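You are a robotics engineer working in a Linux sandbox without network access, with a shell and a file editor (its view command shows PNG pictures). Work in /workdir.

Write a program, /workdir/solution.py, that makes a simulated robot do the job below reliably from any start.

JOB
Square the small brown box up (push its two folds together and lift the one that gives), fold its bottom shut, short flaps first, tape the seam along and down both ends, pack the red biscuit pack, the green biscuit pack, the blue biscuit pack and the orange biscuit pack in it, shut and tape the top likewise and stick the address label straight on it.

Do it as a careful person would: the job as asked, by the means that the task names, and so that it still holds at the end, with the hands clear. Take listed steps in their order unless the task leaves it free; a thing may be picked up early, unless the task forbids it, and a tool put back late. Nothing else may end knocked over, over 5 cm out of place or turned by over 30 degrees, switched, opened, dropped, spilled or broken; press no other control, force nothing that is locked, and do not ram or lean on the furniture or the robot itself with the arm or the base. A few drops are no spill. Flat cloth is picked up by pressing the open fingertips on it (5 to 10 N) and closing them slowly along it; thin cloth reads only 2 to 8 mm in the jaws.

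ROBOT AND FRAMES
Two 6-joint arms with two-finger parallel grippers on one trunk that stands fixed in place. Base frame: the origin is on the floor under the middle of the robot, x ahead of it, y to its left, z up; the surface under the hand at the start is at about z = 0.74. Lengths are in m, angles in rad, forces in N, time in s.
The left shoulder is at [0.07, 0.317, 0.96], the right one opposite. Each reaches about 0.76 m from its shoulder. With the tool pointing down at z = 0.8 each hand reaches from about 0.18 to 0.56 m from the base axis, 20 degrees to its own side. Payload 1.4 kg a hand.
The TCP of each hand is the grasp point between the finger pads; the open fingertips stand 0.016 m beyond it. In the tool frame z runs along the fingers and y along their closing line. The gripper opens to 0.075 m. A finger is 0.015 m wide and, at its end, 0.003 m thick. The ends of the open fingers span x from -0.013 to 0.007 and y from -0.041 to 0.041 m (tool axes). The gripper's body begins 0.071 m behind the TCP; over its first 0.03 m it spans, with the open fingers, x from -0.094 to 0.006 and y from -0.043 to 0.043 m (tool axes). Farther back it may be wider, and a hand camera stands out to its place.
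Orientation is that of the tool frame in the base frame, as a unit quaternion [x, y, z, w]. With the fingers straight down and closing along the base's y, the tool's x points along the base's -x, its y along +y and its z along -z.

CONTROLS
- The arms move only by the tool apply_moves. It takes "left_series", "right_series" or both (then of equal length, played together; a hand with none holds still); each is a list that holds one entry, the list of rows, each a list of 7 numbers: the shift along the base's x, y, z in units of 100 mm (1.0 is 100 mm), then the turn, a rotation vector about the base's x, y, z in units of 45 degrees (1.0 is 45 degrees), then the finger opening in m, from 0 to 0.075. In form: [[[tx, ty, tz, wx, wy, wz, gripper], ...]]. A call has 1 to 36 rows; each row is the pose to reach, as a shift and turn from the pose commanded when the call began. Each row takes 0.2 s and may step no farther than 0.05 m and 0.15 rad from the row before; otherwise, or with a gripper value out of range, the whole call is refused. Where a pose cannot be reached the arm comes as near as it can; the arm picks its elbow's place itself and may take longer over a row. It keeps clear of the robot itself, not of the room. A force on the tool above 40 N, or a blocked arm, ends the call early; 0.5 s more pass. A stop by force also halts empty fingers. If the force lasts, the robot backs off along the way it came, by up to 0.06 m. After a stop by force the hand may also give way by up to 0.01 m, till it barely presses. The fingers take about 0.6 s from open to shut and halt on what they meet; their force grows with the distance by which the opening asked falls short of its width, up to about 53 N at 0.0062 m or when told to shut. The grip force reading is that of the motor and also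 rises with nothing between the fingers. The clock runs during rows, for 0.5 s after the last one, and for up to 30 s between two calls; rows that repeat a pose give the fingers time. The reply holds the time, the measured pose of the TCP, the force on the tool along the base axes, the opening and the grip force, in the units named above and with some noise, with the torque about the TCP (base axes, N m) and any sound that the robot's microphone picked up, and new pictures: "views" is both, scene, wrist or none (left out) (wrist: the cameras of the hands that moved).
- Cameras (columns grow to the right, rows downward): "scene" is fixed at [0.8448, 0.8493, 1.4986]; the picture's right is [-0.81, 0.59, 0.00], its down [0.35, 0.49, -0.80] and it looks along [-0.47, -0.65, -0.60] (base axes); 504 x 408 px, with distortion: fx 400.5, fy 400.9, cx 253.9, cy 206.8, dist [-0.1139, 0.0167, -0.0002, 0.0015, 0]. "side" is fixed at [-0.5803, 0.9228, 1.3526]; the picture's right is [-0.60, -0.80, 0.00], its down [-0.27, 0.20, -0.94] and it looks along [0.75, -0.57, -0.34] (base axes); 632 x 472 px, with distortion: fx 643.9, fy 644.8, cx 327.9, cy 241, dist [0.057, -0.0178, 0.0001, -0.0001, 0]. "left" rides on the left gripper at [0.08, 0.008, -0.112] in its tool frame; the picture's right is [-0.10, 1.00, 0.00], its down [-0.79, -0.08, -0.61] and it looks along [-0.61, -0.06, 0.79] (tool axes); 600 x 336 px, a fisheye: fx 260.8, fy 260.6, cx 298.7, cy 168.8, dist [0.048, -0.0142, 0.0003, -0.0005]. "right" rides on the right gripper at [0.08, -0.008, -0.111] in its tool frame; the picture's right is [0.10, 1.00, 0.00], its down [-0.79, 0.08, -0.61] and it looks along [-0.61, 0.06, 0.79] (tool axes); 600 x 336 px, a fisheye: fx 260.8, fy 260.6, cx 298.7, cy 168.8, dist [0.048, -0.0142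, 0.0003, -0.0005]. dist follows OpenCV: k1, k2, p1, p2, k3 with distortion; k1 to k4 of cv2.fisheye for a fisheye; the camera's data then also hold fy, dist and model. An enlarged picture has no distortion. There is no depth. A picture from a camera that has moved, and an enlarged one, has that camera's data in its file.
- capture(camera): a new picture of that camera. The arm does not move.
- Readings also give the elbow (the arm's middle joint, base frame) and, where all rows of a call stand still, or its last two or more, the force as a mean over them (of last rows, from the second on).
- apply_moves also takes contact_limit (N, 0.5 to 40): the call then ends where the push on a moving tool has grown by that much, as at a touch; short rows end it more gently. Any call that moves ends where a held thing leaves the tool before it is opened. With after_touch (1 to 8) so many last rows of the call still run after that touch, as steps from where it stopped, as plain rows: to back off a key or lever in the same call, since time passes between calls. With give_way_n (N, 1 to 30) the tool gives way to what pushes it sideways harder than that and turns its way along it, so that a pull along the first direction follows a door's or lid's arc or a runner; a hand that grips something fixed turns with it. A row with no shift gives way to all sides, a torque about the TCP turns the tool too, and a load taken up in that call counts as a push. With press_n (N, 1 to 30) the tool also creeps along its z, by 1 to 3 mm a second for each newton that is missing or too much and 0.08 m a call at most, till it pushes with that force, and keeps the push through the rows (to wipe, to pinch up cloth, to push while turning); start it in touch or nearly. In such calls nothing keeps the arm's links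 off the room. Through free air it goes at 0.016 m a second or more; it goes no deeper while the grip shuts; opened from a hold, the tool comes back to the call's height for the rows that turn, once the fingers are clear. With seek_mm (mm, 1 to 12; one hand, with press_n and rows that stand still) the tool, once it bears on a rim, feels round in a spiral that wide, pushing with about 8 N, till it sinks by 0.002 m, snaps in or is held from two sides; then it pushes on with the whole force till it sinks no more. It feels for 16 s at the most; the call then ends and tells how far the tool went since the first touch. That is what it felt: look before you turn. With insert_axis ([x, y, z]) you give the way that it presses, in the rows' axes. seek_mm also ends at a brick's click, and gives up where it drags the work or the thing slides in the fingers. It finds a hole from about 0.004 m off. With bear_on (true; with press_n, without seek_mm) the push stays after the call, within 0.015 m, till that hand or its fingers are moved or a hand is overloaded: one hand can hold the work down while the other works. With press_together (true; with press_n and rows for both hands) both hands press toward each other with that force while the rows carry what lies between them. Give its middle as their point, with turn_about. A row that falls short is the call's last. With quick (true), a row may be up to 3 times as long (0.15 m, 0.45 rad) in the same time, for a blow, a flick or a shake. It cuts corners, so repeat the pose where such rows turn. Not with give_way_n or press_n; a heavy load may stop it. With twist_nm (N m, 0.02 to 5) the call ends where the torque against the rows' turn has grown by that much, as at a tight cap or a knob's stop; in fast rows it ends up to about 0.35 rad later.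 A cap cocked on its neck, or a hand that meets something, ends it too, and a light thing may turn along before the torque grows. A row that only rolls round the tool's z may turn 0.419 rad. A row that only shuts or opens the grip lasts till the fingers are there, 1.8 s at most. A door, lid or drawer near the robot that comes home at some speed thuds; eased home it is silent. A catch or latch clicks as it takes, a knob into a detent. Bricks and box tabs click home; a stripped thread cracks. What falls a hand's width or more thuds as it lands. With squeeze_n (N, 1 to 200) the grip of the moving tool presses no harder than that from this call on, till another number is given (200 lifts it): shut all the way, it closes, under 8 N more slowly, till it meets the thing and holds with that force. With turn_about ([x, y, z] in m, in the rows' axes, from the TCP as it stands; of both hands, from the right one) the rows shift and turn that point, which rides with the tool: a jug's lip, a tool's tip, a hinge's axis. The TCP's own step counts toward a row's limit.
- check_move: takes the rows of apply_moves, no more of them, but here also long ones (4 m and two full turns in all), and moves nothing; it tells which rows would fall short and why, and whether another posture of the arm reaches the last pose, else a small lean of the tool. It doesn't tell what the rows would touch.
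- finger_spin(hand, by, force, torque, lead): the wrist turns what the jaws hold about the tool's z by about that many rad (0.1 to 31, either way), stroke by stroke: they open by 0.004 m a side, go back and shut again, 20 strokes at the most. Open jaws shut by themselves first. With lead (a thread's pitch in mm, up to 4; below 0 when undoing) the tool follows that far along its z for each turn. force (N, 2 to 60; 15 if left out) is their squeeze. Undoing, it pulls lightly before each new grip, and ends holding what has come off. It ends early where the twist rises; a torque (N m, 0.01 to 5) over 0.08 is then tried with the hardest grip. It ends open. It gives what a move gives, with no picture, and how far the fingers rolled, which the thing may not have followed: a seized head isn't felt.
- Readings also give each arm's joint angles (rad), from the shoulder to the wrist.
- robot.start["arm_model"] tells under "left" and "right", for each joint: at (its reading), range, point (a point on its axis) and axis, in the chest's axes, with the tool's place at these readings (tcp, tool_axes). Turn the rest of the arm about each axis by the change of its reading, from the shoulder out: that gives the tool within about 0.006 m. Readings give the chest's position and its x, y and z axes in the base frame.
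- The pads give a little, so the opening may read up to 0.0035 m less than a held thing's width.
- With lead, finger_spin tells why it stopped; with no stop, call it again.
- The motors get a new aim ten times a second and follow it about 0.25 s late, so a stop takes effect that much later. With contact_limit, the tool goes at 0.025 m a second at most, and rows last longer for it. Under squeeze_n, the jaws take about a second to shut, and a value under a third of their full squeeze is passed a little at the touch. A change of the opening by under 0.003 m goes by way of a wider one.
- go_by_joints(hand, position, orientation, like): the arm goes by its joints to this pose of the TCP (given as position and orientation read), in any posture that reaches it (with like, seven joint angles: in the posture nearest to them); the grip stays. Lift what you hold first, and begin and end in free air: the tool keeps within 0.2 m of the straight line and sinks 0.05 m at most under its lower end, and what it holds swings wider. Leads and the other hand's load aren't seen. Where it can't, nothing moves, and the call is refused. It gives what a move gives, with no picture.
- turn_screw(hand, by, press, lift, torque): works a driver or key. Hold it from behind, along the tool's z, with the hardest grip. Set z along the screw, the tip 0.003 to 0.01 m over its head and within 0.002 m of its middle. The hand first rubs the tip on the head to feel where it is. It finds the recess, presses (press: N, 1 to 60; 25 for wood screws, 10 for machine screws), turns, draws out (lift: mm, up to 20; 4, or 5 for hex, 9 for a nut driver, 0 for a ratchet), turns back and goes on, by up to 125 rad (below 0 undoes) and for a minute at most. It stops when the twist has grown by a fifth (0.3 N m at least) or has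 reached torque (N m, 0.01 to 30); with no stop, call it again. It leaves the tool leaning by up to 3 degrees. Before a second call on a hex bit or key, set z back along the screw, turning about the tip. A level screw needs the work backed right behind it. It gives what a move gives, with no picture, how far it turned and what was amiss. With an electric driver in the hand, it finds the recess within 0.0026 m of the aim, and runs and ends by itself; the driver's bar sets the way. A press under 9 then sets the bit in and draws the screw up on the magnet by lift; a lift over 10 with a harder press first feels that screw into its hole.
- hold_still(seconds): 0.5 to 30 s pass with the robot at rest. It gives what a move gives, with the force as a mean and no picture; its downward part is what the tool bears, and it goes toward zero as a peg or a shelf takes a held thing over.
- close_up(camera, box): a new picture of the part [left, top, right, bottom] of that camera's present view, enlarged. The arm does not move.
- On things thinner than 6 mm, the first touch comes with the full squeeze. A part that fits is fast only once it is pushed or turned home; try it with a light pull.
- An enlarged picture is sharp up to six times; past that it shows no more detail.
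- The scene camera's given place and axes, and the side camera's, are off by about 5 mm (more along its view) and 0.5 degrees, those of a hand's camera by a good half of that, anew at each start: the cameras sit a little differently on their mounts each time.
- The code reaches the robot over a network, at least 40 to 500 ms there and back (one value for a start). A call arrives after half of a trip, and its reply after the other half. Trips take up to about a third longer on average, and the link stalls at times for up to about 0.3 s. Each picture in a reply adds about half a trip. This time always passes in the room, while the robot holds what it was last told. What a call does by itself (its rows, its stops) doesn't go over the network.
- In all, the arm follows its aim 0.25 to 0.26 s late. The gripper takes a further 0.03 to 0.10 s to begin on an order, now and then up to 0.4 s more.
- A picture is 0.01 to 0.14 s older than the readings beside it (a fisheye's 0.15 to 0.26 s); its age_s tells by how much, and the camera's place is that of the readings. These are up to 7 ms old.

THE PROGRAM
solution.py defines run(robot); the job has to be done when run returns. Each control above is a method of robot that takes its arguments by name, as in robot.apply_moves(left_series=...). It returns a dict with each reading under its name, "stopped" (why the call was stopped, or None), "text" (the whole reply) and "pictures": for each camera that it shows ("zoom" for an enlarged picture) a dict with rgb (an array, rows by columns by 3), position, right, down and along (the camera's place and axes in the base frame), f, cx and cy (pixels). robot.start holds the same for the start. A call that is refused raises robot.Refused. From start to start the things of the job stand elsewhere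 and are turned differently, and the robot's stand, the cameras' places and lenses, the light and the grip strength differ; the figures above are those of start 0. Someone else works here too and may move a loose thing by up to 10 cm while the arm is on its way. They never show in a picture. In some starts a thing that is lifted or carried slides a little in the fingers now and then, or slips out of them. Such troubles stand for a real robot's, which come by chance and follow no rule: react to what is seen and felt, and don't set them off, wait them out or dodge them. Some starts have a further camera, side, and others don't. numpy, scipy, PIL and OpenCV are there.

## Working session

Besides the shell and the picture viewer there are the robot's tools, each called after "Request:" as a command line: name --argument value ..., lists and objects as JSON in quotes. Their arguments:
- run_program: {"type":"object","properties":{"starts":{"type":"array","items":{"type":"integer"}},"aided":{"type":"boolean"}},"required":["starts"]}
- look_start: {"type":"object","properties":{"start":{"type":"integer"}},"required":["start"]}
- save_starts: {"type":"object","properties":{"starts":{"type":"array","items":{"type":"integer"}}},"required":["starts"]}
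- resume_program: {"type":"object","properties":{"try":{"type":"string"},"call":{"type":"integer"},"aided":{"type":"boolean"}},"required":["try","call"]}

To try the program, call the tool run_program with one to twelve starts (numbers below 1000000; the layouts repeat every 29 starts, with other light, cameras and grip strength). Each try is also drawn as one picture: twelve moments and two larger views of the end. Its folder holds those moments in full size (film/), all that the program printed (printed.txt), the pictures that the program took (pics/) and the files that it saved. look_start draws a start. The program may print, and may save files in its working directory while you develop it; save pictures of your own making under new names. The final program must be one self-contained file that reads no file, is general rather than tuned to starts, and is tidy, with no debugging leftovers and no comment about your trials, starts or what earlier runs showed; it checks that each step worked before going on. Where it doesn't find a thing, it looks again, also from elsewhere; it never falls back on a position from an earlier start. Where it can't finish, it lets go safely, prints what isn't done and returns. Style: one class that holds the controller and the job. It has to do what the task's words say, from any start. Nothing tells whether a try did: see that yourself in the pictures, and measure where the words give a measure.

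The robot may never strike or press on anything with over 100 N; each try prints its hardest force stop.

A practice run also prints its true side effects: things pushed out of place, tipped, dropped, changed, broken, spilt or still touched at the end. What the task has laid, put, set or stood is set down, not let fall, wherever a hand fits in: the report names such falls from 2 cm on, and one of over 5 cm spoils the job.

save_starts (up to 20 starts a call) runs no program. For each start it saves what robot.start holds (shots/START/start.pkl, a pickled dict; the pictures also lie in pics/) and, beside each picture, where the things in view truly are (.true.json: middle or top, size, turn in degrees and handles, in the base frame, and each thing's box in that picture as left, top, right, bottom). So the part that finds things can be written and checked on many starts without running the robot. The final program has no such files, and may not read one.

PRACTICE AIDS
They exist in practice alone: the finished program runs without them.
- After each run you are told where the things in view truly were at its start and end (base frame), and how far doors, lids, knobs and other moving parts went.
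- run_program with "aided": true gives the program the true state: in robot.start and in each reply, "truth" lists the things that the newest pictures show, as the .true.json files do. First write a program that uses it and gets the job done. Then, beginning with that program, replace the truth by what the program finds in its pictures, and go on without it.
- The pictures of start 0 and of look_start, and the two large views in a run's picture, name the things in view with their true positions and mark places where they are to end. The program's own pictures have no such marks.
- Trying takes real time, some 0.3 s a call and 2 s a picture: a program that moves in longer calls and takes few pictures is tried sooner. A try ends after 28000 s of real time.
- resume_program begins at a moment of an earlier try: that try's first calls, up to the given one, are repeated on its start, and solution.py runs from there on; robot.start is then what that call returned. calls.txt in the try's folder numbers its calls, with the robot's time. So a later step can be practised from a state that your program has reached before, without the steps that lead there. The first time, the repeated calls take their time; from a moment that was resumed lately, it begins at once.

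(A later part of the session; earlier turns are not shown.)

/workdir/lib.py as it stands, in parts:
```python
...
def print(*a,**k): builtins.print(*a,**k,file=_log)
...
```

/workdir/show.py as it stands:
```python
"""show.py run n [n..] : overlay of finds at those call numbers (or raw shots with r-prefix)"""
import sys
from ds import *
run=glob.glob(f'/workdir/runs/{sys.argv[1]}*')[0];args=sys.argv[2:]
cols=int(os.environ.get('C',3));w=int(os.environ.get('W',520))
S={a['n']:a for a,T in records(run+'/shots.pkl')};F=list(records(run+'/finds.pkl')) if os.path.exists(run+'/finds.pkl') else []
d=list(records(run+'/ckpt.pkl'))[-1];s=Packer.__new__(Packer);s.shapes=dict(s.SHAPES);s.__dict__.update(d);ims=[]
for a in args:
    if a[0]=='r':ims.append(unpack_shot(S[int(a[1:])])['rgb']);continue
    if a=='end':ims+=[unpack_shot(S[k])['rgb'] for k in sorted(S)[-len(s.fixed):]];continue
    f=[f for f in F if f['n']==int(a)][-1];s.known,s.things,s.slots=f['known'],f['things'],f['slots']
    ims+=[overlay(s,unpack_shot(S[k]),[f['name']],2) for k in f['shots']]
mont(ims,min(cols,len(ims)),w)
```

```bash
cd /workdir && sed -n '/== 1 /,$p' runs/075_start74/log.txt | cut -c1-230 | head -n 50; grep -E "^\[(1[0-3][0-9]|14[0-1]|9[0-9])\]" runs/075_start74/moves.txt | cut -c1-200
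```

```text
== 1 square the box up call 67 t=162
  [72] find box slr 0.83 1s at [477 20 747] ypr [84 0 0] rack -87 up [-1 0 0 0] | err [-10 -17 1] yaw -1.0 th 2 Bb=0 Bt=0 Fb=0 Ft=0 Lb=0 Lt=0 Rt=-0
  [81] find box slr 0.74 3s at [366 -53 746] ypr [39 0 -0] rack -88 up [-1 -0 0 0] | err [-6 -11 -0] yaw -0.8 th 2 Bb=0 Bt=0 Fb=0 Ft=0 Lb=0 Lt=0 Rt=-0
  [90] find box slr 0.80 1s at [364 -65 746] ypr [-9 0 -0] rack -87 up [-0 0 0 0] | err [-11 -14 -0] yaw -0.7 th 2 Bb=0 Bt=0 Fb=0 Ft=0 Lb=0 Lt=0 Rt=-0
  [95] find box slr 0.87 1s at [364 -65 746] ypr [-9 0 0] rack -87 up [-0 -0 0 0] | err [-12 -14 0] yaw -0.9 th 2 Bb=0 Bt=0 Fb=0 Ft=0 Lb=0 Lt=0 Rt=-0
  [104] find box slr 0.78 3s at [358 -57 746] ypr [0 -0 -0] rack -87 up [-0 -0 0 0] | err [-12 -15 -0] yaw -1.3 th 2 Bb=0 Bt=0 Fb=0 Ft=0 Lb=0 Lt=0 Rt=-0
  [114] find box slr 0.84 1s at [356 -42 762] ypr [0 0 0] rack -74 up [-0 -0 -0 -0] | err [-12 -15 0] yaw -1.0 th 14 Bb=0 Fb=0 Ft=0 Lb=0 Lt=0 Rb=-0 Rt=-0
  [125] find box slr 0.00 (best 0.41) 4s at [357 -31 818] ypr [0 0 0] rack -6 up [0 0 0 0] | err [-10 -75 37] yaw 1.9 th 22 Fb=0 Ft=0 Lb=0 Lt=1
  [130] find box lrss 0.00 (best 0.40) 5s at [357 -31 818] ypr [0 0 0] rack -6 up [0 0 0 0] | err [-10 -75 37] yaw 1.9 th 22 Fb=0 Ft=0 Lb=0 Lt=1
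  [141] find box sslr 0.00 (best 0.45) 22s at [357 -31 818] ypr [0 0 0] rack -6 up [0 0 0 0] | err [-10 -75 37] yaw 2.0 th 22 Bb=0 Fb=0 Ft=0 Lb=0 Lt=1 Rb=-0
RETRY [141] cannot find the box square:956 see:694
  [153] find box sslr 0.00 (best 0.55) 6s at [357 -31 746] ypr [0 0 0] rack -88 up [0 0 0 0] | err [-10 -75 -35] yaw 2.0 th 22 Bb=0 Fb=0 Ft=0 Lb=0 Lt=1 Rb=-0
  [153] find box sslr 0.00 (best 0.42) 6s at [357 -31 817] ypr [0 0 0] rack -12 up [0 0 0 0] | err [-10 -75 36] yaw 2.0 th 22 Bb=0 Fb=0 Ft=0 Lb=0 Lt=1 Rb=-0
  [158] find box sslr 0.00 (best 0.54) 25s at [357 -31 746] ypr [0 0 0] rack -88 up [0 0 0 0] | err [-10 -75 -35] yaw 2.0 th 22 Bb=0 Fb=0 Ft=0 Lb=0 Lt=1 Rb=-0
  [158] find box sslr 0.00 (best 0.40) 21s at [357 -31 817] ypr [0 0 0] rack -12 up [0 0 0 0] | err [-10 -75 36] yaw 2.0 th 22 Bb=0 Fb=0 Ft=0 Lb=0 Lt=1 Rb=-0
RETRY [158] cannot find the box has_become:810 review:807
  [170] find box sslr 0.00 (best 0.52) 5s at [357 -31 746] ypr [0 0 0] rack -88 up [0 0 0 0] | err [-10 -75 -35] yaw 2.0 th 22 Bb=0 Fb=0 Ft=0 Lb=0 Lt=1 Rb=-0
  [170] find box sslr 0.00 (best 0.42) 5s at [357 -31 817] ypr [0 0 0] rack -12 up [0 0 0 0] | err [-10 -75 36] yaw 2.0 th 22 Bb=0 Fb=0 Ft=0 Lb=0 Lt=1 Rb=-0
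  [175] find box sslr 0.00 (best 0.54) 24s at [357 -31 746] ypr [0 0 0] rack -88 up [0 0 0 0] | err [-10 -75 -35] yaw 2.0 th 22 Bb=0 Fb=0 Ft=0 Lb=0 Lt=1 Rb=-0
  [175] find box sslr 0.00 (best 0.40) 22s at [357 -31 817] ypr [0 0 0] rack -12 up [0 0 0 0] | err [-10 -75 36] yaw 2.0 th 22 Bb=0 Fb=0 Ft=0 Lb=0 Lt=1 Rb=-0
RETRY [175] cannot find the box has_become:810 review:807
  [187] find box sslr 0.00 (best 0.53) 6s at [357 -31 746] ypr [0 0 0] rack -88 up [0 0 0 0] | err [-10 -75 -35] yaw 2.0 th 22 Bb=0 Fb=0 Ft=0 Lb=0 Lt=1 Rb=-0
  [187] find box sslr 0.00 (best 0.42) 5s at [357 -31 817] ypr [0 0 0] rack -12 up [0 0 0 0] | err [-10 -75 36] yaw 2.0 th 22 Bb=0 Fb=0 Ft=0 Lb=0 Lt=1 Rb=-0
  [192] find box sslr 0.00 (best 0.53) 25s at [357 -31 746] ypr [0 0 0] rack -88 up [0 0 0 0] | err [-10 -75 -35] yaw 2.0 th 22 Bb=0 Fb=0 Ft=0 Lb=0 Lt=1 Rb=-0
  [192] find box sslr 0.00 (best 0.40) 24s at [357 -31 817] ypr [0 0 0] rack -12 up [0 0 0 0] | err [-10 -75 36] yaw 2.0 th 22 Bb=0 Fb=0 Ft=0 Lb=0 Lt=1 Rb=-0
RETRY [192] cannot find the box has_become:810 review:807
FAILED RuntimeError('giving up after four tries') ['attempt:1934', 'attempt:1704']
[91] come_to:701 L [338 49 853] e[3 0 1] 1° w0 F[-3 3 0] R [333 -180 854] e[-2 -0 2] 0° w0 F[-6 -1 -0]
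[96] drag:877 L [373 26 808] e[2 -0 1] 0° w0 F[-6 5 -0] R [357 -159 805] e[0 -2 -2] 1° w0 F[-6 -3 0]
[97] drag:878 L [368 28 769] e[-3 1 9] 1° w0 F[0 2 8] R [352 -160 766] e[-5 -3 7] 1° w0 F[-1 -1 9]
[98] drag:879 L [346 38 769] e[-2 -1 9] 0° w0 F[7 -2 5] R [367 -139 766] e[5 6 6] 2° w0 F[-6 -4 4]
[99] drag:880 L [348 38 818] e[1 -1 0] 0° w0 F[0 1 -2] R [361 -139 821] e[-1 6 3] 2° w0 F[-1 -0 -3]
[100] come_to:701 L [321 63 849] e[-4 2 -2] 1° w0 F[5 -5 -1] R [321 -168 851] e[-4 -1 -1] 1° w0 F[4 1 1]
[105] square:917 L [356 151 802] e[-1 2 -3] 1° w0 F[1 1 2] R [363 -248 818] e[4 1 -0] 1° w15 F[-7 1 1]
[106] square:918 L [354 150 756] e[-3 1 9] 1° w0 F[0 3 11] R [357 -248 762] e[-2 2 10] 1° w14 F[-1 1 10]
[107] square:920 R [357 -233 755] e[-1 -13 3] 2° w14 F[-8 -6 6]
[108] square:924 L [355 148 757] e[1 -2 1] 2° w0 F[3 9 10] R [358 -231 756] e[0 1 0] 2° w14 F[-5 -9 7]
[109] square:926 R [355 -233 780] e[-2 -1 -1] 1° w14 F[-1 -8 -4]
[110] square:928 L [354 147 757] e[-0 -3 1] 2° w0 F[4 15 10] R [355 -232 783] e[-2 1 2] 1° w14 F[2 -11 -2]
[115] square:940 L [354 150 756] e[-0 -0 0] 2° w0 F[2 4 7] R [355 -88 899] e[-2 -1 -2] 1° w15 F[1 -5 7]
[116] square:944 L [356 151 765] e[1 2 -0] 1° w0 F[-1 6 -5]
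[117] square:945 L [359 91 763] e[4 2 -2] 1° w0 F[-6 8 2] R [353 -149 898] e[-4 -3 -2] 1° w15 F[6 -3 4]
[118] square:947 L [355 257 926] e[0 -1 -1] 0° w0 F[-2 -1 -3]
[119] square:950 R [353 -19 818] e[-4 -5 -12] 2° w15 F[0 -1 2]
[120] square:952 R [357 -149 894] e[-1 -3 -7] 1° w15 F[-2 0 -4]
[121] square:954 R [356 -227 941] e[-2 -1 1] 1° w15 F[-7 3 -2]
[131] stand_back:782 L [357 273 983] e[2 2 -0] 1° w0 F[0 -1 -4]
[132] stand_back:782 R [359 -247 981] e[1 -2 -2] 0° w15 F[1 1 -2]
[133] stand_back:784 L [278 259 1002] e[-2 -1 2] 1° w0 F[2 0 4]
[135] stand_back:784 R [280 -259 1001] e[-0 1 1] 1° w15 F[3 -2 3]
```

```bash
cd /workdir && cat src/50_box.py
```

```text
    # ------------------------------------------------------------------ squaring and turning the box

    def drag(self, top, shifts, turn, tilt, forward, depth, push, skew=0.0, alone=False):
        """Move the box through these shifts with a fingertip of each hand on its top, or with the left one alone."""
        def way(arm, share, height, force=0):
            spoke = rz(skew + turn * (share - 0.5)) @ EY * 0.088 * arm.side * (not alone)
            axes = rz(turn * (share - 0.5) * (0.5 if forward else 1)) @ inward(arm, tilt, forward)
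            along = unit(shifts[-1] + np.cross(turn * DEG * UP, spoke))
            tip = top + shifts[round(share * (len(shifts) - 1))] + spoke + height * UP
            return *by_tip(axes, tip), 0, force * (push[0] * along - push[1] * UP)

        move = partial(self.both, arms=[self.left] * alone)
        move(lambda arm: way(arm, 0, 0.04))
        move(lambda arm: way(arm, 0, -depth), step=0.012)
        move(lambda arm: [way(arm, share, -depth, 1) for share in SHARES], step=0.012, turn=2.9)
        move(lambda arm: way(arm, 1, 0.05))

    def free_place(self, middle, yaw):
        """The place beside middle at which the blank, so turned, keeps clear of the boards."""
        rim = self.prism((0.246, 0.372, 0.0))[0][0] @ rz(yaw).T + 0.744 * UP
        return max((middle + shift * EY for shift in np.arange(-0.06, 0.061, 0.003)), key=lambda place: min(
            self.room(np.pad(rim + place, ((0, 0), (0, 1))), "box"), 0.012) - 0.1 * norm(place - middle))

    def slide(self):
        """Bring the flat blank between the boards, with the fold that gives to the right."""
        right, left = self.corridor
        goal = self.free_place(np.array([max(self.known["tape board"][0] - 0.1, 0.355),
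                                         right + 0.186 + np.clip((left - right - 0.372) / 2 + 0.005, 0.04, 0.055), 0]), 0)
        for _ in range(10):
            self.come_to("box", ("scene", "left", "right"), lambda: self.both(lambda arm: (
                *by_tip(inward(arm, 15), self.known["box"][:3] + [-0.03, 0.11 * arm.side, 0.09]), 0)))
            middle, yaw = self.known["box"][:3] * FLAT, wrap(self.known["box"][3])
            if abs(yaw) < 4 and norm(goal - middle) < 0.012:
                return
            alone = bool(norm(middle - [0.06, -0.3, 0]) > 0.63)  # beyond the right hand's reach
            if alone:
                self.swing(self.right, *self.watch(self.right))
            turn = 0 if alone else -np.clip(yaw, -50, 50)
            shifts = [ZERO] + [self.free_place(middle + share * (goal - middle), yaw + share * turn) - middle
                               for share in SHARES[1:]]
            self.drag(middle + 0.752 * UP, shifts, turn, 15, 0, 0.008, (3, 1 + 2 * alone), alone=alone)
            self.expect_box(middle + shifts[-1], yaw + turn, -1, -88)
        raise RuntimeError("the blank does not slide into place")

    def square(self):
        """Push the folds together, lift the one that gives, and fold it past square so that it stays there."""
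        self.slide()
        left, right, yaw = self.left, self.right, self.known["box"][3]
        frame = rz(yaw)
        out, middle = -frame[:, 1], self.known["box"][:3] * FLAT + self.TABLE * UP
        stop, stop_axes = by_tip(frame @ inward(left, 25), middle - 0.199 * out)
        cradle, axes = by_tip(frame @ inward(right, 15), middle + 0.196 * out + 0.011 * UP, -0.0075)
        self.move((stop + 0.05 * UP, stop_axes, 0), (cradle + 0.05 * UP, axes, 0.015))
        self.move([(stop + 0.015 * UP,), (stop - 0.008 * UP,)], [(cradle + 0.015 * UP,), (cradle - 0.016 * UP,)],
                  step=0.008)
        self.go(right, (right.aim[0] - 0.03 * out,), step=0.008)
        for arm, force in ((left, 3 * out - 5 * UP), (right, -5 * out - 3 * UP)):
            arm.aim = (self.pose(arm)[0], *arm.aim[1:3], force)
            arm.course = self.inverse(arm, *arm.aim[:2])[0]
        self.move((None, None, None, 10 * out - 6 * UP), (None, None, None, -10 * out - 3 * UP), hold=1)
        stop, pivot = self.pose(left)[0], self.pose(right)[0] - 0.15 * out - 0.005 * UP
        self.go(right, (right.aim[0] + 0.025 * UP, frame @ inward(right, 28), None, -10 * out), step=0.006)
        for force in (15, 19, 22, 25, 28):
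            self.move((None, None, None, force * out - 6 * UP), (None, None, None, -force * out), hold=1)
            if self.opened((stop + pivot + 0.15 * out) / 2, yaw):
                break
        else:
            self.move((None, None, None, 8 * out - 6 * UP), (pivot + 0.15 * out, None, None, -8 * out), step=0.006)
            raise RuntimeError("the fold does not give")

        def fold(angle, force):
            tilt = np.interp(angle, [20, 45, 88, 150], [24, 25, 40, 50])
            return pivot + 0.15 * (cos(angle) * out + sin(angle) * UP), frame @ inward(right, tilt), None, force

        steps = [(20, 10, 0), (30, 6, 0), (45, 3.5, 0.5), (60, 2.5, 1.5), (75, 2, 3), (88, 2, 4)]
        self.move([(None, None, None, min(push, 4) * out - 4 * UP) for _, push, _ in steps],
                  [fold(angle, -push * out - down * UP) for angle, push, down in steps], step=0.01)
        # The wall leans far out in the next fold, so the tube is first pushed away from the packs.
        shift = 0.06 * out
        self.go(left, (stop + 0.008 * UP, None, None, 3 * out), step=0.004)
        self.move((stop + 0.008 * UP + shift,), (right.aim[0] + shift, None, None, -2 * out - 3 * UP), step=0.008)
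        stop, pivot = stop + shift, pivot + shift
        self.go(left, (stop + 0.03 * UP - 0.008 * out, None, None, ZERO), (stop - 0.03 * out + 0.1 * UP,),
                (stop - 0.17 * out + 0.17 * UP,), step=0.015)
        over = 148
        self.go(right, *[fold(angle, -(over - angle) / 30 * (out + UP) - 2.5 * UP) for angle in np.linspace(88, over, 8)],
                step=0.012, hold=2)
        self.go(right, *[fold(angle, -2 * UP) for angle in np.linspace(over, 88, 8)], step=0.012)
        top = right.aim[0]
        self.go(right, (top + 0.02 * UP + 0.01 * out, None, None, ZERO), (top + 0.04 * UP + 0.08 * out,), step=0.012)
        self.expect_box(pivot - 0.11 * out, yaw, -1, -6)
        self.see("box")
        if abs(self.known["box"][6]) > 26:
            raise RuntimeError("the box does not stay square")

    def opened(self, middle, yaw):
        """Whether the pushed blank's layers have parted."""
        self.expect("box", [*middle[:2], 0.758], yaw, ry(-90), (0.004, 0.004, 0.004, 1, 1, 2),
                    [-84] + [0] * 8, [4] + [0.5] * 8)
        return self.glance("box") and self.known["box"][6] > -83

    def tip(self, lying, x, ahead, low=0.0, skew=0.0, **state):
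        """Pinch both ends off centre and lift, so that the side facing the robot turns up."""
        def way(arm, point, yaw, forward, gap, force=0.0, lift=0.0):
            axes = rz(arm.side * max(arm.side * yaw, -3)) @ inward(arm, 55, forward)
            out = arm.side * rz(yaw)[:, 1]
            point = point - arm.side * skew * rz(yaw) @ ry((50 - forward) * 90 / 55) @ UP
            return *by_tip(axes, point + (0.1135 + gap) * out, -0.003 * arm.side), 0, lift * UP - force * out

        def pinch():
            return self.known["box"][:3] - ahead * rz(self.known["box"][3])[:, 0] - low * UP, self.known["box"][3]

        self.come_to("box", ("scene", "left", "right"), lambda: self.both(
            lambda arm: way(arm, pinch()[0] + 0.1 * UP, pinch()[1], 20, 0.05)))
        (start, yaw), middle, rack = pinch(), *self.known["box"][[2, 6]]
        self.expect_box((x + low, self.spot[1]), 0, lying, rack / 2, **state)
        end = np.array([x, self.spot[1], self.known["box"][2] + ahead])
        height = self.TABLE + np.hypot(end[2] - self.TABLE, middle - self.TABLE) + 0.015
        up = (start + rz(yaw)[:, 0] * (x - start[0])) * FLAT + height * UP
        self.both(lambda arm: way(arm, start, yaw, 50, 0.025), hold=2)
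        self.both(lambda arm: [way(arm, start, yaw, 50, -0.003, force) for force in (0, 3)], step=0.006)
        self.both(lambda arm: [way(arm, start + (up - start) * [share, share, sin(90 * share)], yaw, 50 - 55 * share,
                                   -0.003, 3, 0.5) for share in (0.25, 0.5, 0.75, 1)], step=0.01, hold=2)
        self.both(lambda arm: [way(arm, up + share * (end - up) * FLAT, yaw * (1 - share), -5, -0.003, 3, 0.5)
                               for share in (0.33, 0.67, 1)], step=0.008, turn=2.3, hold=2)
        self.both(lambda arm: [way(arm, end, 0, -5, gap, force) for gap, force in ((-0.003, 3), (-0.003, 0), (0.04, 0))],
                  step=0.008)
        self.see("box")

    def stand_up(self):
        """Stand the lying tube on its top flaps. The right hand pinches higher, which keeps the tube square."""
        for _ in range(3):
            middle, (yaw, _, _, rack) = self.known["box"][:3], self.known["box"][3:7]
            shift = np.clip(middle, [0.345, self.spot[1] - 0.08, 0], [0.46, self.spot[1] + 0.1, 1]) - middle
            if abs(yaw) < 10 and norm(shift) < 0.008:
                break
            shift += 0.01 * unit(shift)
            top = middle + (0.075 * cos(rack) + self.CARD) * UP + 0.075 * sin(rack) * rz(yaw)[:, 1]
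            self.drag(top, np.outer(SHARES, 1.2 * shift), -1.2 * yaw, 25, 20, 0.002, (1, 1.5))
            self.expect_box(middle + shift, 0, -1, rack, doubt=2.5)
            self.see("box")
        self.tip(0, 0.43, 0.03, skew=0.009)

    def swivel(self, middle, yaw, shift, turn):
        """Turn the box by pushing its long walls at opposite ends. With no turn, shift it clamped between the hands."""
        def way(arm, share, gap, up=0.0, force=0.0):
            frame = rz(yaw + share * turn)
            tip = middle + share * shift + arm.side * frame @ [0.081 + gap, 0.08 * np.sign(turn), 0] + (0.02 + up) * UP
            axes = rz((yaw + share * turn - 90) / 2) @ inward(arm, 32, 20)
            return *by_tip(axes, tip), 0, -force * arm.side * frame[:, 0]

        self.both(lambda arm: way(arm, 0, 0.02, 0.08))
        self.both(lambda arm: [way(arm, 0, 0.02), way(arm, 0, 0)], step=0.015)
        self.both(lambda arm: [way(arm, share, 0, 0, 1.5 if turn else 4) for share in np.linspace(0, 1, 5)],
                  step=0.008, hold=1)
        self.both(lambda arm: [way(arm, 1, 0.02), way(arm, 1, 0.02, 0.1)])

    def turn_box(self, goal, near=0.03):
        """Bring the standing box to that yaw, and that near to its spot."""
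        upper = np.minimum(self.known["box"][7:11], 89)
        for _ in range(5):
            middle, yaw = self.known["box"][:3], self.known["box"][3]
            shift, turn = (self.spot - middle) * FLAT, wrap(goal - yaw)
            if abs(turn) < 7 and norm(shift) < near:
                return
            if self.lower or min(upper) < 75:
                self.swivel(middle, yaw, shift, turn * (abs(turn) >= 7))
            else:
                more = np.clip(1.2 * turn + 6 * np.sign(turn), -70, 70)
                self.drag(middle + 0.05 * UP, np.outer(SHARES, shift), more, 25, 20, 0.002, (1, 1.5),
                          max(0, yaw + more / 2 - 35))
            self.see_flaps(upper, [1] * 4, True, middle + 0.8 * shift, yaw + 0.85 * np.clip(turn, -60, 60), 2.5)
        raise RuntimeError("the box does not turn")

    def lay_down(self):
        self.turn_box(0)
        self.tip(1, 0.43, 0.055, 0.015, upper=[90] * 4, loose=[1] * 4)

    def set_upright(self):
        self.tip(0, 0.4, 0.05, lower=90)
        self.swing(self.right, *self.watch(self.right))
```

```bash
cd /workdir && W=600 C=3 python3 show.py 075_start74 114 125 end && grep -E "square:" runs/075_start58/moves.txt | cut -c1-200;  grep -E "square:" runs/074_start45/moves.txt | cut -c1-200
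```

```text
[91] square:917 L [362 223 803] e[-1 -0 -2] 2° w0 F[-5 -1 0] R [335 -175 815] e[-2 0 -3] 0° w15 F[-2 0 3]
[92] square:918 L [361 222 756] e[-3 -1 10] 1° w0 F[-0 1 10] R [333 -174 760] e[-5 1 8] 1° w15 F[-3 -3 12]
[93] square:920 R [338 -159 761] e[-1 -14 8] 3° w14 F[-5 -9 11]
[94] square:924 L [361 219 757] e[-1 -2 1] 2° w0 F[4 11 12] R [344 -149 763] e[6 10 2] 1° w15 F[1 -5 5]
[95] square:926 R [339 -153 785] e[1 6 -1] 1° w15 F[5 -4 -3]
[96] square:928 L [361 219 757] e[-0 -3 1] 2° w0 F[6 15 11] R [341 -151 787] e[3 8 1] 2° w16 F[4 -10 -3]
[101] square:928 L [361 219 757] e[-1 -2 1] 2° w0 F[5 22 10] R [343 -150 788] e[5 9 3] 3° w16 F[4 -13 -3]
[106] square:940 L [362 223 756] e[0 2 0] 1° w0 F[5 8 8] R [352 -9 911] e[-2 -5 4] 1° w15 F[-4 -9 6]
[107] square:944 L [361 222 761] e[-0 3 -3] 2° w0 F[5 8 -4]
[108] square:945 L [357 162 761] e[-0 2 -4] 1° w0 F[7 6 -4] R [343 -66 912] e[-7 -1 4] 1° w14 F[4 -1 4]
[109] square:947 L [368 330 926] e[0 0 -0] 0° w0 F[-6 -4 -1]
[110] square:950 R [363 78 866] e[5 10 28] 5° w14 F[-4 -7 11]
[111] square:952 R [347 -62 912] e[-3 3 4] 1° w14 F[5 4 4]
[112] square:954 R [345 -144 948] e[-0 -0 -0] 0° w15 F[0 1 -3]
[87] square:917 L [355 174 803] e[-1 3 -2] 1° w0 F[-0 0 3] R [364 -225 819] e[2 3 1] 1° w15 F[-7 0 1]
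[88] square:918 L [353 174 757] e[-2 2 10] 1° w0 F[-1 3 12] R [358 -227 762] e[-3 1 9] 1° w14 F[-2 -1 11]
[89] square:920 R [363 -204 762] e[1 -7 10] 1° w14 F[-7 -6 10]
[90] square:924 L [352 172 757] e[-1 -1 0] 2° w0 F[0 10 12] R [365 -195 763] e[2 10 1] 2° w15 F[-4 -8 5]
[91] square:926 R [359 -199 789] e[-4 6 2] 1° w15 F[-1 -6 -4]
[92] square:928 L [353 171 758] e[-0 -2 1] 2° w0 F[5 16 10] R [358 -198 790] e[-5 7 3] 1° w16 F[1 -10 -3]
[97] square:928 L [353 171 758] e[0 -3 1] 2° w0 F[3 20 12] R [358 -196 791] e[-4 9 4] 2° w16 F[4 -14 -2]
[102] square:940 L [354 174 757] e[0 1 0] 1° w0 F[2 5 8] R [360 -52 913] e[-2 -1 6] 1° w15 F[-4 -7 7]
[103] square:944 L [350 173 763] e[-2 1 -2] 2° w0 F[6 6 -4]
[104] square:945 L [356 113 764] e[3 1 -1] 1° w0 F[-6 8 1] R [360 -109 912] e[-4 1 5] 1° w15 F[6 -2 5]
[105] square:947 L [347 285 926] e[-3 3 -1] 1° w0 F[-8 -3 -2]
[106] square:950 R [362 28 867] e[0 6 30] 6° w14 F[0 -5 12]
[107] square:952 R [366 -108 913] e[2 3 6] 1° w14 F[-1 1 1]
[108] square:954 R [361 -190 947] e[-3 0 -1] 1° w15 F[-7 2 -4]
```

View /workdir/pics/a.png

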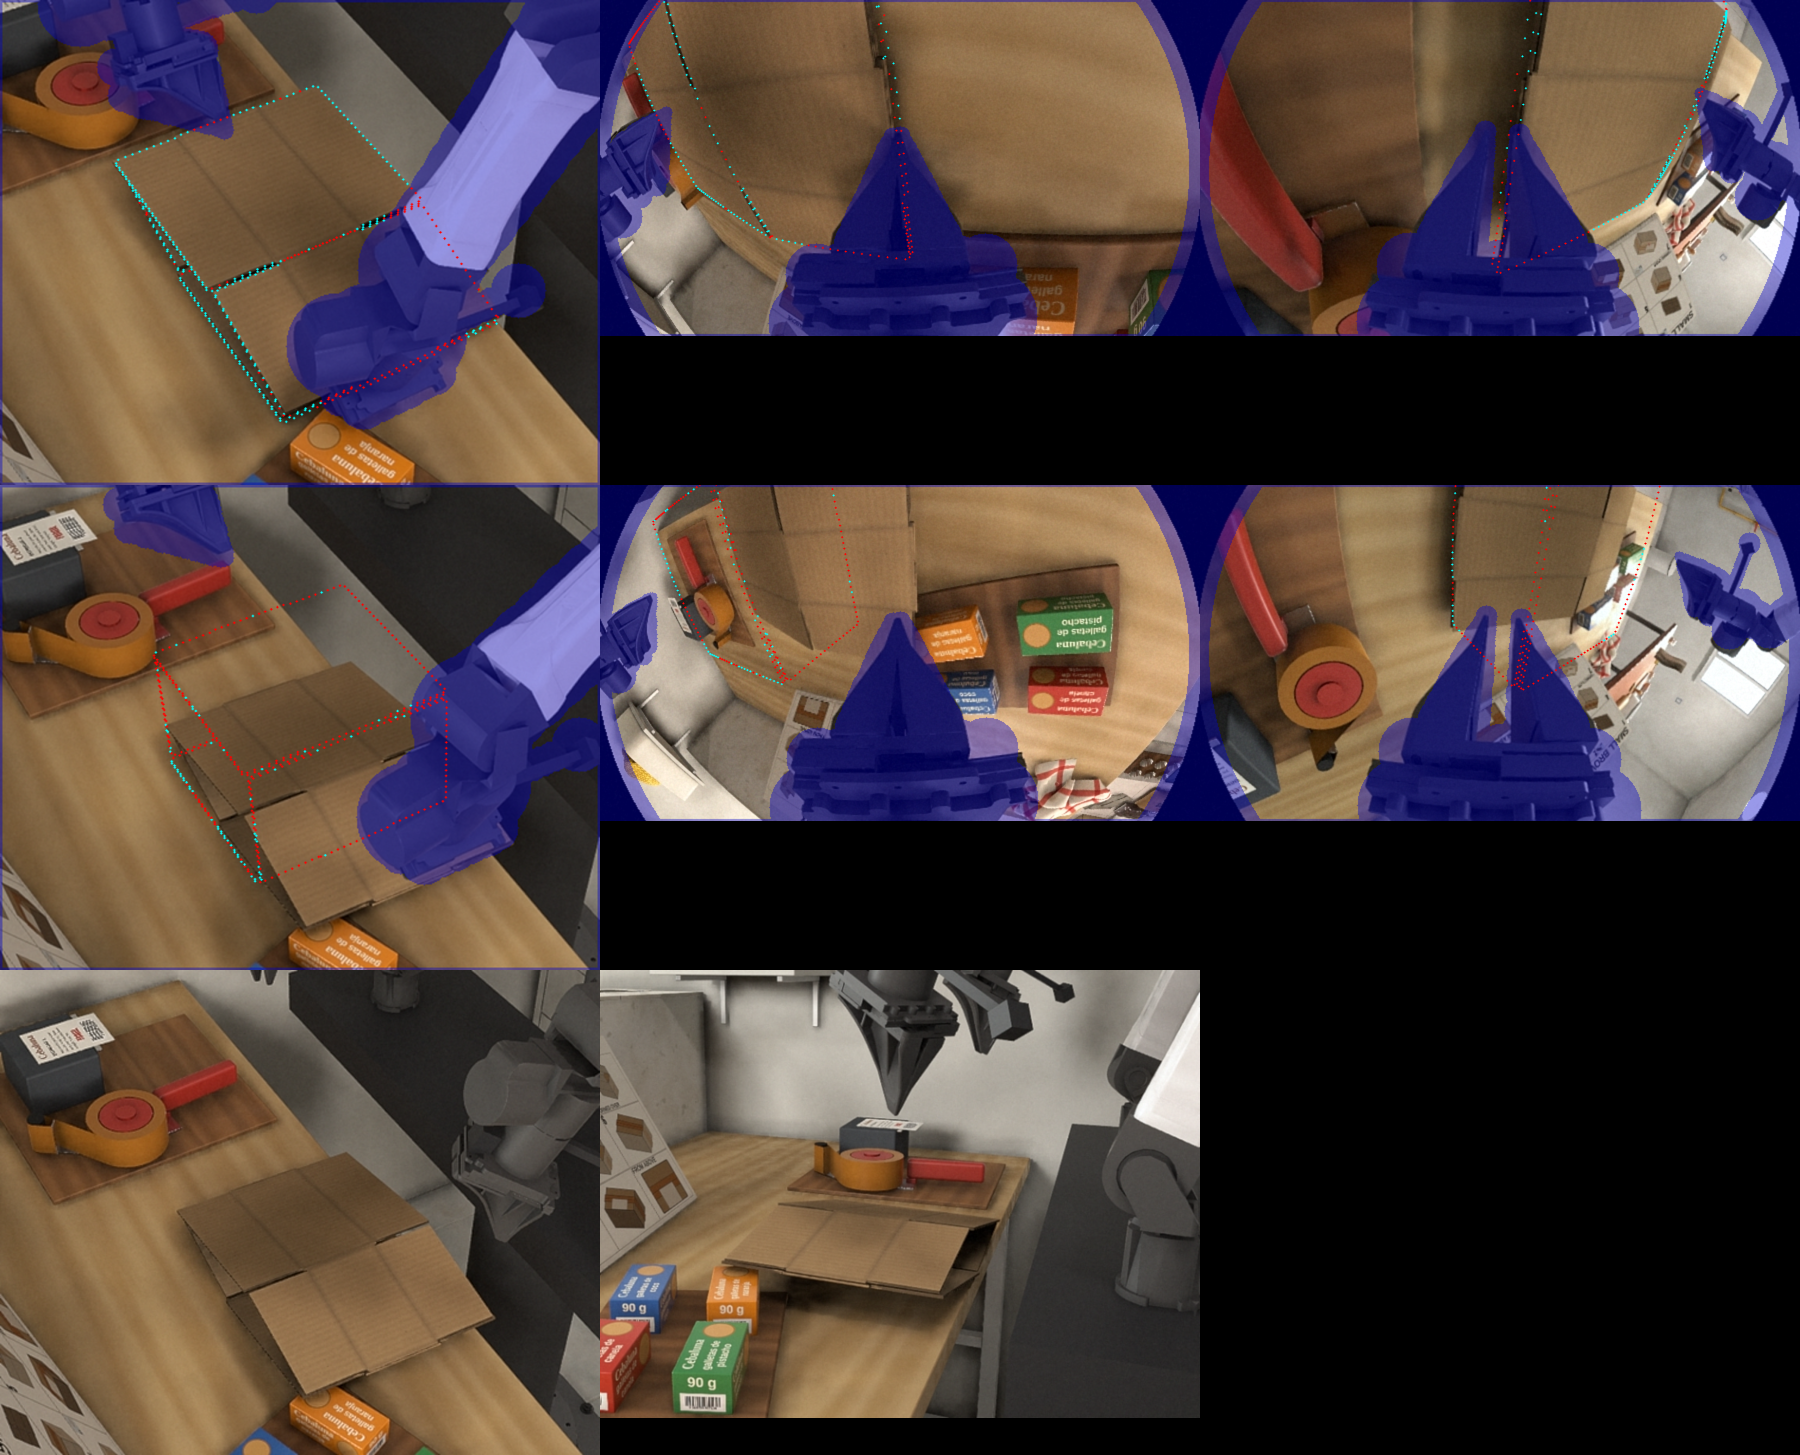

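```bash
cd /workdir && python3 - <<'E'
import glob,re
for f in sorted(glob.glob('runs/07[1-5]_*/moves.txt'))+sorted(glob.glob('runs/069_*/moves.txt')):
    L=[l for l in open(f) if ' square:' in l]
    if len(L)<6:continue
    def P(l):return [list(map(int,x.split())) for x in re.findall(r'[LR] \[([^\]]*)\]',l)]
    a,b,c=P(L[1]),P(L[2]),P(L[3])
    n=sum(L[5].split()[1]==l.split()[1] for l in L)
    try:print(f[5:16],'span',c[0][1]-c[1][1],'z',a[1][2],b[0][2],c[1][2],'zl',c[0][2],'Lmove',a[0][1]-c[0][1],'Rmove',b[0][1]-a[1][1],c[1][1]-b[0][1],'pushes',n)
    except Exception as e:print(f,e)
E
```

```text
071_start12 span 366 z 759 760 761 zl 755 Lmove 2 Rmove 23 8 pushes 2
071_start13 span 370 z 762 763 763 zl 755 Lmove 4 Rmove 9 9 pushes 2
071_start14 span 368 z 762 762 763 zl 756 Lmove 2 Rmove 20 8 pushes 2
071_start15 span 369 z 762 763 765 zl 757 Lmove 2 Rmove 20 7 pushes 2
071_start16 span 372 z 762 763 764 zl 757 Lmove 2 Rmove 19 7 pushes 2
071_start17 span 368 z 760 762 762 zl 754 Lmove 3 Rmove 25 6 pushes 2
071_start18 span 369 z 761 762 763 zl 755 Lmove 3 Rmove 20 7 pushes 2
071_start60 span 365 z 761 763 763 zl 756 Lmove 2 Rmove 26 6 pushes 2
071_start62 span 369 z 760 762 763 zl 757 Lmove 2 Rmove 22 6 pushes 6
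071_start63 span 367 z 762 763 763 zl 757 Lmove 2 Rmove 24 6 pushes 2
071_start65 span 369 z 760 761 763 zl 756 Lmove 1 Rmove 19 10 pushes 3
071_start67 span 368 z 760 761 761 zl 757 Lmove 2 Rmove 24 8 pushes 2
072_start13 span 370 z 762 762 764 zl 755 Lmove 2 Rmove 16 9 pushes 2
072_start15 span 367 z 762 762 764 zl 755 Lmove 2 Rmove 20 7 pushes 2
072_start34 span 366 z 760 760 761 zl 757 Lmove 2 Rmove 21 9 pushes 2
072_start35 span 365 z 759 760 762 zl 755 Lmove 4 Rmove 23 8 pushes 2
072_start36 span 371 z 760 761 763 zl 755 Lmove 2 Rmove 18 9 pushes 2
072_start42 span 366 z 762 763 764 zl 756 Lmove 2 Rmove 16 13 pushes 3
072_start44 span 368 z 761 762 764 zl 756 Lmove 2 Rmove 19 8 pushes 2
072_start62 span 368 z 761 762 763 zl 758 Lmove 3 Rmove 21 6 pushes 2
072_start63 span 368 z 761 763 764 zl 757 Lmove 1 Rmove 22 7 pushes 2
072_start65 span 368 z 760 761 763 zl 756 Lmove 2 Rmove 19 10 pushes 2
072_start7/ span 368 z 760 762 764 zl 756 Lmove 2 Rmove 17 10 pushes 2
072_start73 span 367 z 761 763 765 zl 755 Lmove 2 Rmove 21 7 pushes 2
073_start18 span 369 z 760 762 763 zl 755 Lmove 3 Rmove 19 7 pushes 2
073_start41 span 368 z 761 761 762 zl 756 Lmove 3 Rmove 24 6 pushes 2
073_start42 span 366 z 762 764 764 zl 756 Lmove 3 Rmove 15 12 pushes 3
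073_start43 span 367 z 761 761 762 zl 757 Lmove 2 Rmove 23 7 pushes 2
073_start44 span 369 z 761 762 763 zl 757 Lmove 2 Rmove 19 8 pushes 2
073_start45 span 367 z 762 763 763 zl 757 Lmove 2 Rmove 17 15 pushes 2
073_start46 span 366 z 760 762 762 zl 755 Lmove 3 Rmove 25 7 pushes 2
073_start60 span 365 z 761 762 763 zl 757 Lmove 2 Rmove 25 8 pushes 2
073_start62 span 368 z 761 762 763 zl 757 Lmove 3 Rmove 23 5 pushes 2
073_start64 span 369 z 761 761 763 zl 754 Lmove 3 Rmove 21 6 pushes 2
073_start65 span 367 z 760 762 763 zl 756 Lmove 2 Rmove 18 11 pushes 2
074_start16 span 371 z 763 763 765 zl 756 Lmove 2 Rmove 19 7 pushes 2
074_start29 span 368 z 759 760 761 zl 756 Lmove 2 Rmove 18 11 pushes 2
074_start34 span 366 z 760 761 761 zl 756 Lmove 2 Rmove 25 6 pushes 2
074_start36 span 371 z 760 761 763 zl 756 Lmove 2 Rmove 17 10 pushes 3
074_start37 span 366 z 762 764 764 zl 756 Lmove 2 Rmove 21 8 pushes 2
074_start39 span 369 z 763 763 764 zl 754 Lmove 3 Rmove 17 8 pushes 2
074_start40 span 363 z 761 761 762 zl 756 Lmove 3 Rmove 24 9 pushes 2
074_start42 span 366 z 762 763 763 zl 756 Lmove 3 Rmove 16 12 pushes 2
074_start45 span 367 z 762 762 763 zl 757 Lmove 2 Rmove 23 9 pushes 2
074_start47 span 368 z 761 762 764 zl 755 Lmove 4 Rmove 19 9 pushes 2
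074_start60 span 365 z 761 763 763 zl 756 Lmove 3 Rmove 25 8 pushes 2
074_start62 span 369 z 761 762 763 zl 757 Lmove 2 Rmove 23 4 pushes 2
075_start58 span 368 z 760 761 763 zl 757 Lmove 3 Rmove 15 10 pushes 2
075_start59 span 369 z 760 760 762 zl 755 Lmove 2 Rmove 17 10 pushes 2
075_start66 span 369 z 761 762 762 zl 757 Lmove 2 Rmove 21 5 pushes 2
075_start68 span 368 z 762 762 763 zl 755 Lmove 2 Rmove 17 9 pushes 2
075_start69 span 364 z 762 762 763 zl 756 Lmove 2 Rmove 20 13 pushes 2
075_start70 span 367 z 761 761 761 zl 756 Lmove 2 Rmove 21 8 pushes 2
075_start71 span 369 z 762 762 763 zl 755 Lmove 2 Rmove 19 9 pushes 2
075_start72 span 366 z 759 760 761 zl 756 Lmove 2 Rmove 21 9 pushes 2
075_start74 span 379 z 762 755 756 zl 757 Lmove 2 Rmove 15 2 pushes 1
075_start75 span 363 z 761 761 762 zl 756 Lmove 2 Rmove 27 8 pushes 2
075_start76 span 366 z 761 761 763 zl 754 Lmove 3 Rmove 22 8 pushes 2
075_start91 span 370 z 761 763 765 zl 757 Lmove 2 Rmove 17 9 pushes 2
069_start29 span 370 z 759 760 761 zl 756 Lmove 2 Rmove 19 9 pushes 2
069_start30 span 368 z 760 760 761 zl 755 Lmove 2 Rmove 20 8 pushes 2
069_start31 span 365 z 760 762 762 zl 757 Lmove 2 Rmove 26 7 pushes 2
069_start32 span 369 z 760 761 762 zl 755 Lmove 2 Rmove 18 10 pushes 2
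069_start33 span 369 z 760 761 762 zl 756 Lmove 3 Rmove 15 10 pushes 2
069_start34 span 365 z 760 761 761 zl 756 Lmove 3 Rmove 21 10 pushes 2
069_start35 span 366 z 760 761 763 zl 755 Lmove 3 Rmove 20 10 pushes 6
069_start36 span 372 z 760 761 762 zl 756 Lmove 3 Rmove 15 9 pushes 3
069_start37 span 366 z 762 763 764 zl 756 Lmove 2 Rmove 20 9 pushes 2
069_start38 span 366 z 760 760 761 zl 757 Lmove 1 Rmove 21 14 pushes 2
069_start39 span 369 z 762 764 764 zl 753 Lmove 3 Rmove 17 8 pushes 2
069_start40 span 363 z 760 762 762 zl 756 Lmove 3 Rmove 23 11 pushes 2
```

```bash
cd /workdir && sed -n '/== 8 /,$p' runs/075_start69/log.txt | cut -c1-200 | head -n 24; grep -E "^\[(3[0-4][0-9]|350)\]" runs/075_start69/moves.txt | cut -c1-200; echo; sed -n '/== 10 /,$p' runs/075_start66/log.txt | cut -c1-200 | head -n 50
```

```text
== 8 pack the red pack call 318 t=569
  [321] find red l 0.85 0s at [502 468 766] ypr [-16 -0 -0] | err [-2.1 -2.2 -1.3] yaw 0.2 tilt 0
  [324] find red l 0.85 0s at [502 468 766] ypr [-15 -0 -0] | err [-2.1 -2.1 -1.4] yaw 0.6 tilt 0
  [330] TEXT ['heard: thud']
  [334] find red l 0.00 (best 0.52) 0s at [489 590 759] ypr [225 0 0] | err [22.8 99.0 740.0] yaw 37.7 tilt 0
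  [338] find red lss 0.00 (best 0.35) 2s at [489 590 759] ypr [225 0 0] | err [22.8 99.0 740.0] yaw 37.7 tilt 0
  [350] find red sslr 0.00 (best 0.43) 6s at [489 590 759] ypr [225 0 0] | err [22.8 99.0 740.0] yaw 37.7 tilt 0
RETRY [350] cannot find the red pack:1575 grab_pack:1494 come_to:1849 come_to:703
  [362] find box sslr 0.84 1s at [397 29 790] ypr [-2 0 -0] rack 1 up [1 2 1 1] | err [-6 -5 0] yaw -0.3 th 89 Bt=1 Ft=0 Lb=90 Lt=2 Rt=1
  [368] find red sslr 0.00 (best 0.46) 4s at [489 590 764] ypr [0 0 0] | err [22.8 99.0 745.0] yaw -7.0 tilt 0
  [368] find red sslr 0.00 (best 0.39) 4s at [489 590 770] ypr [0 0 0] | err [22.8 99.0 751.0] yaw -7.0 tilt 0
  [368] find red sslr 0.00 (best 0.44) 3s at [489 590 794] ypr [0 0 0] | err [22.8 99.0 775.0] yaw -7.0 tilt 0
  [368] find red sslr 0.00 (best 0.45) 4s at [489 590 789] ypr [0 0 0] | err [22.8 99.0 770.0] yaw -7.0 tilt 0
  [374] find red sslr 0.00 (best 0.54) 4s at [489 590 764] ypr [0 0 0] | err [22.8 99.0 745.0] yaw -7.0 tilt 0
  [374] find red sslr 0.00 (best 0.38) 3s at [489 590 770] ypr [0 0 0] | err [22.8 99.0 751.0] yaw -7.0 tilt 0
  [374] find red sslr 0.00 (best 0.45) 4s at [489 590 794] ypr [0 0 0] | err [22.8 99.0 775.0] yaw -7.0 tilt 0
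  [374] find red sslr 0.00 (best 0.50) 4s at [489 590 789] ypr [0 0 0] | err [22.8 99.0 770.0] yaw -7.0 tilt 0
  [380] find red sslr 0.00 (best 0.52) 4s at [489 590 764] ypr [0 0 0] | err [22.8 99.0 745.0] yaw -7.0 tilt 0
  [380] find red sslr 0.00 (best 0.31) 4s at [489 590 770] ypr [0 0 0] | err [22.8 99.0 751.0] yaw -7.0 tilt 0
  [380] find red sslr 0.00 (best 0.38) 4s at [489 590 794] ypr [0 0 0] | err [22.8 99.0 775.0] yaw -7.0 tilt 0
  [380] find red sslr 0.00 (best 0.40) 4s at [489 590 789] ypr [0 0 0] | err [22.8 99.0 770.0] yaw -7.0 tilt 0
RETRY [380] cannot find the red pack stays_packed:1538 seek_pack:1558
  [392] find box sslr 0.85 1s at [397 29 790] ypr [-2 0 -0] rack 1 up [1 2 1 1] | err [-6 -5 0] yaw -0.3 th 89 Bt=1 Ft=0 Lb=90 Lt=2 Rt=1
  [398] find red sslr 0.00 (best 0.45) 4s at [489 590 764] ypr [0 0 0] | err [22.8 99.0 745.0] yaw -7.0 tilt 0
[304] come_to:701 L [390 207 923] e[-1 1 -2] 1° w0 F[6 2 0] R [388 -150 924] e[-3 1 -1] 1° w0 F[6 0 -0]
[309] tip:984 L [385 180 818] e[-3 -1 -4] 1° w0 F[-0 1 2] R [383 -126 819] e[-5 -0 -3] 1° w0 F[0 -1 4]
[310] tip:985 L [384 153 820] e[-4 0 -3] 1° w0 F[-1 5 5] R [391 -98 825] e[3 -1 2] 1° w0 F[-3 -7 3]
[311] tip:986 L [400 153 889] e[-1 0 0] 0° w0 F[-8 0 -1] R [400 -98 890] e[-1 0 2] 1° w0 F[-9 -2 -0]
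[312] tip:988 L [400 156 889] e[-0 1 0] 1° w0 F[-7 0 -0] R [404 -95 891] e[3 1 3] 1° w0 F[-7 -4 1]
[313] tip:990 L [402 199 848] e[1 0 1] 0° w0 F[-8 -4 1] R [401 -139 848] e[0 -0 1] 0° w0 F[-7 2 2]
[318] set_upright:1045 R [278 -259 1000] e[-2 1 0] 1° w0 F[3 -1 4]
[319] above:1491 L [499 463 896] e[-1 -1 0] 1° w72 F[0 -0 3]
[322] above:1491 L [503 467 834] e[1 -1 -1] 1° w72 F[-2 -1 2]
[325] close_on:746 L [503 468 786] e[1 0 2] 1° w72 F[-0 -0 3]
[326] close_on:748 L [502 468 784] e[0 0 -1] 1° w49 F[-1 -1 4]
[327] grab_pack:1499 L [504 468 858] e[2 0 -7] 1° w49 F[-5 -3 -2]
[328] bring_near:1520 L [486 593 778] e[-3 2 1] 1° w49 F[0 0 2]
[329] let_go:757 L [488 594 778] e[-1 4 0] 1° w49 F[-2 -3 3]
[330] let_go:758 L [489 593 779] e[0 3 2] 1° w68 F[-3 -2 0]
[331] bring_near:1523 L [489 593 875] e[0 3 -2] 1° w68 F[-0 0 -2]
[332] above:1491 L [459 619 885] e[-1 -0 -2] 0° w72 F[7 7 3]
[339] stand_back:782 L [459 619 956] e[2 -1 -4] 0° w72 F[8 7 4]
[340] stand_back:782 R [268 -267 1029] e[-2 0 2] 1° w0 F[-1 2 -3]
[342] stand_back:784 L [282 260 1001] e[2 -0 1] 1° w72 F[3 1 3]
[344] stand_back:784 R [280 -262 998] e[0 -2 -2] 1° w0 F[-1 -2 3]

== 10 pack the blue pack call 345 t=562
  [348] find blue l 0.78 0s at [522 471 768] ypr [34 -0 0] | err [2.0 13.0 1.0] yaw -0.2 tilt 0
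  [351] find blue l 0.78 0s at [523 472 770] ypr [34 0 0] | err [2.8 14.0 2.5] yaw 0.0 tilt 0
  [359] find box sr 0.79 0s at [395 30 790] ypr [-1 0 -0] rack 1 up [1 2 -0 0] | err [-0 13 -0] yaw -0.2 th 90 Bt=1 Fb=90 Ft=0 Lb=90 Lt=1 Rt=1
  [361] find blue l 0.69 0s at [397 237 965] ypr [-0 -0 -0] | err [-0.3 9.1 -1.5] yaw -0.3 tilt 0
  [364] TEXT ['the left forearm leant on something, up to 5 N']
  [365] TEXT ["left hand out of reach, approached as far as the arm can: row 1 (row 1: the arm can't take that pose from this posture; short by 0.0 m and 0.052 rad)", 'the left forearm leant on someth
RETRY [365] a pose is out of reach pack:1590 let_go:758 go:310 move:1826
  [377] find box sslr 0.83 1s at [391 30 790] ypr [-2 0 -0] rack 0 up [1 2 -1 -0] | err [-0 13 -0] yaw -0.1 th 90 Bt=-1 Ft=0 Lb=90 Lt=1 Rt=-0
  [383] find blue sslr 0.00 (best 0.51) 5s at [397 237 764] ypr [0 0 0] | err [24.8 168.1 -2.0] yaw 2.0 tilt 0
  [383] find blue sslr 0.58 4s at [368 93 770] ypr [-25 -1 -1] | err [-4.1 24.1 4.4] yaw -22.8 tilt 0
  [383] find blue sslr 0.59 4s at [330 117 794] ypr [74 1 -1] | err [-41.5 47.9 28.2] yaw 75.7 tilt 0
  [383] find blue sslr 0.00 (best 0.52) 4s at [397 237 789] ypr [0 0 0] | err [24.8 168.1 23.0] yaw 2.0 tilt 0
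RETRY [383] the blue pack is out of reach pack:1573 grab_pack:1494 come_to:1849 come_to:701
  [395] find box sslr 0.83 1s at [391 30 790] ypr [-2 0 -0] rack 0 up [1 2 -1 -1] | err [-0 13 -0] yaw -0.1 th 90 Bt=-1 Ft=0 Lb=90 Lt=1 Rt=-0
  [401] find blue sslr 0.00 (best 0.55) 4s at [330 117 764] ypr [0 0 0] | err [-41.5 47.9 -2.0] yaw 2.0 tilt 0
  [401] find blue sslr 0.00 (best 0.45) 3s at [330 117 770] ypr [0 0 0] | err [-41.5 47.9 4.0] yaw 2.0 tilt 0
  [401] find blue sslr 0.63 4s at [358 76 790] ypr [90 9 -6] | err [-13.5 7.2 24.0] yaw -88.3 tilt 0
  [401] find blue sslr 0.61 3s at [373 52 781] ypr [9 -5 -4] | err [0.9 -17.4 15.0] yaw 10.5 tilt 0
  [404] find blue l 0.70 0s at [360 60 791] ypr [88 8 -6] | err [-11.6 -9.2 24.9] yaw -89.5 tilt 0
  [407] find blue l 0.00 (best 0.53) 0s at [360 60 791] ypr [88 8 -6] | err [-11.6 -9.2 24.9] yaw -89.5 tilt 0
  [411] find blue lss 0.00 (best 0.51) 1s at [360 60 791] ypr [88 8 -6] | err [-11.6 -9.2 24.9] yaw -89.5 tilt 0
  [422] find blue sslr 0.00 (best 0.51) 6s at [360 60 791] ypr [88 8 -6] | err [-11.6 -9.2 24.9] yaw -89.5 tilt 0
RETRY [422] cannot find the blue pack:1573 grab_pack:1494 come_to:1849 come_to:703
  [434] find box sslr 0.83 1s at [391 30 790] ypr [-2 0 -0] rack 0 up [1 2 -1 -1] | err [-0 13 -0] yaw -0.2 th 90 Bt=-1 Ft=0 Lb=90 Lt=1 Rt=-0
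  [440] find blue sslr 0.63 4s at [372 79 765] ypr [-6 -2 -1] | err [0.2 10.1 -1.4] yaw -4.5 tilt 0
  [440] find blue sslr 0.56 4s at [364 57 767] ypr [-0 -4 -2] | err [-7.6 -11.5 1.1] yaw 1.8 tilt 0
  [440] find blue sslr 0.63 4s at [362 76 792] ypr [89 -3 -3] | err [-9.7 6.6 25.8] yaw -89.3 tilt 0
  [440] find blue sslr 0.77 4s at [369 88 788] ypr [-1 -3 2] | err [-3.3 18.6 22.3] yaw 1.4 tilt 0
  [443] find blue l 0.66 0s at [374 89 787] ypr [-1 -3 2] | err [1.5 20.0 21.2] yaw 0.8 tilt 0
  [446] find blue l 0.00 (best 0.50) 0s at [374 89 787] ypr [-1 -3 2] | err [1.5 20.0 21.2] yaw 0.8 tilt 0
  [450] find blue lss 0.57 1s at [375 87 788] ypr [-2 -2 2] | err [3.1 18.1 22.3] yaw -0.2 tilt 0
RETRY [454] missed the blue pack:1573 grab_pack:1496 close_on:753
FAILED RuntimeError('giving up after four tries') ['attempt:1934', 'attempt:1704']
```

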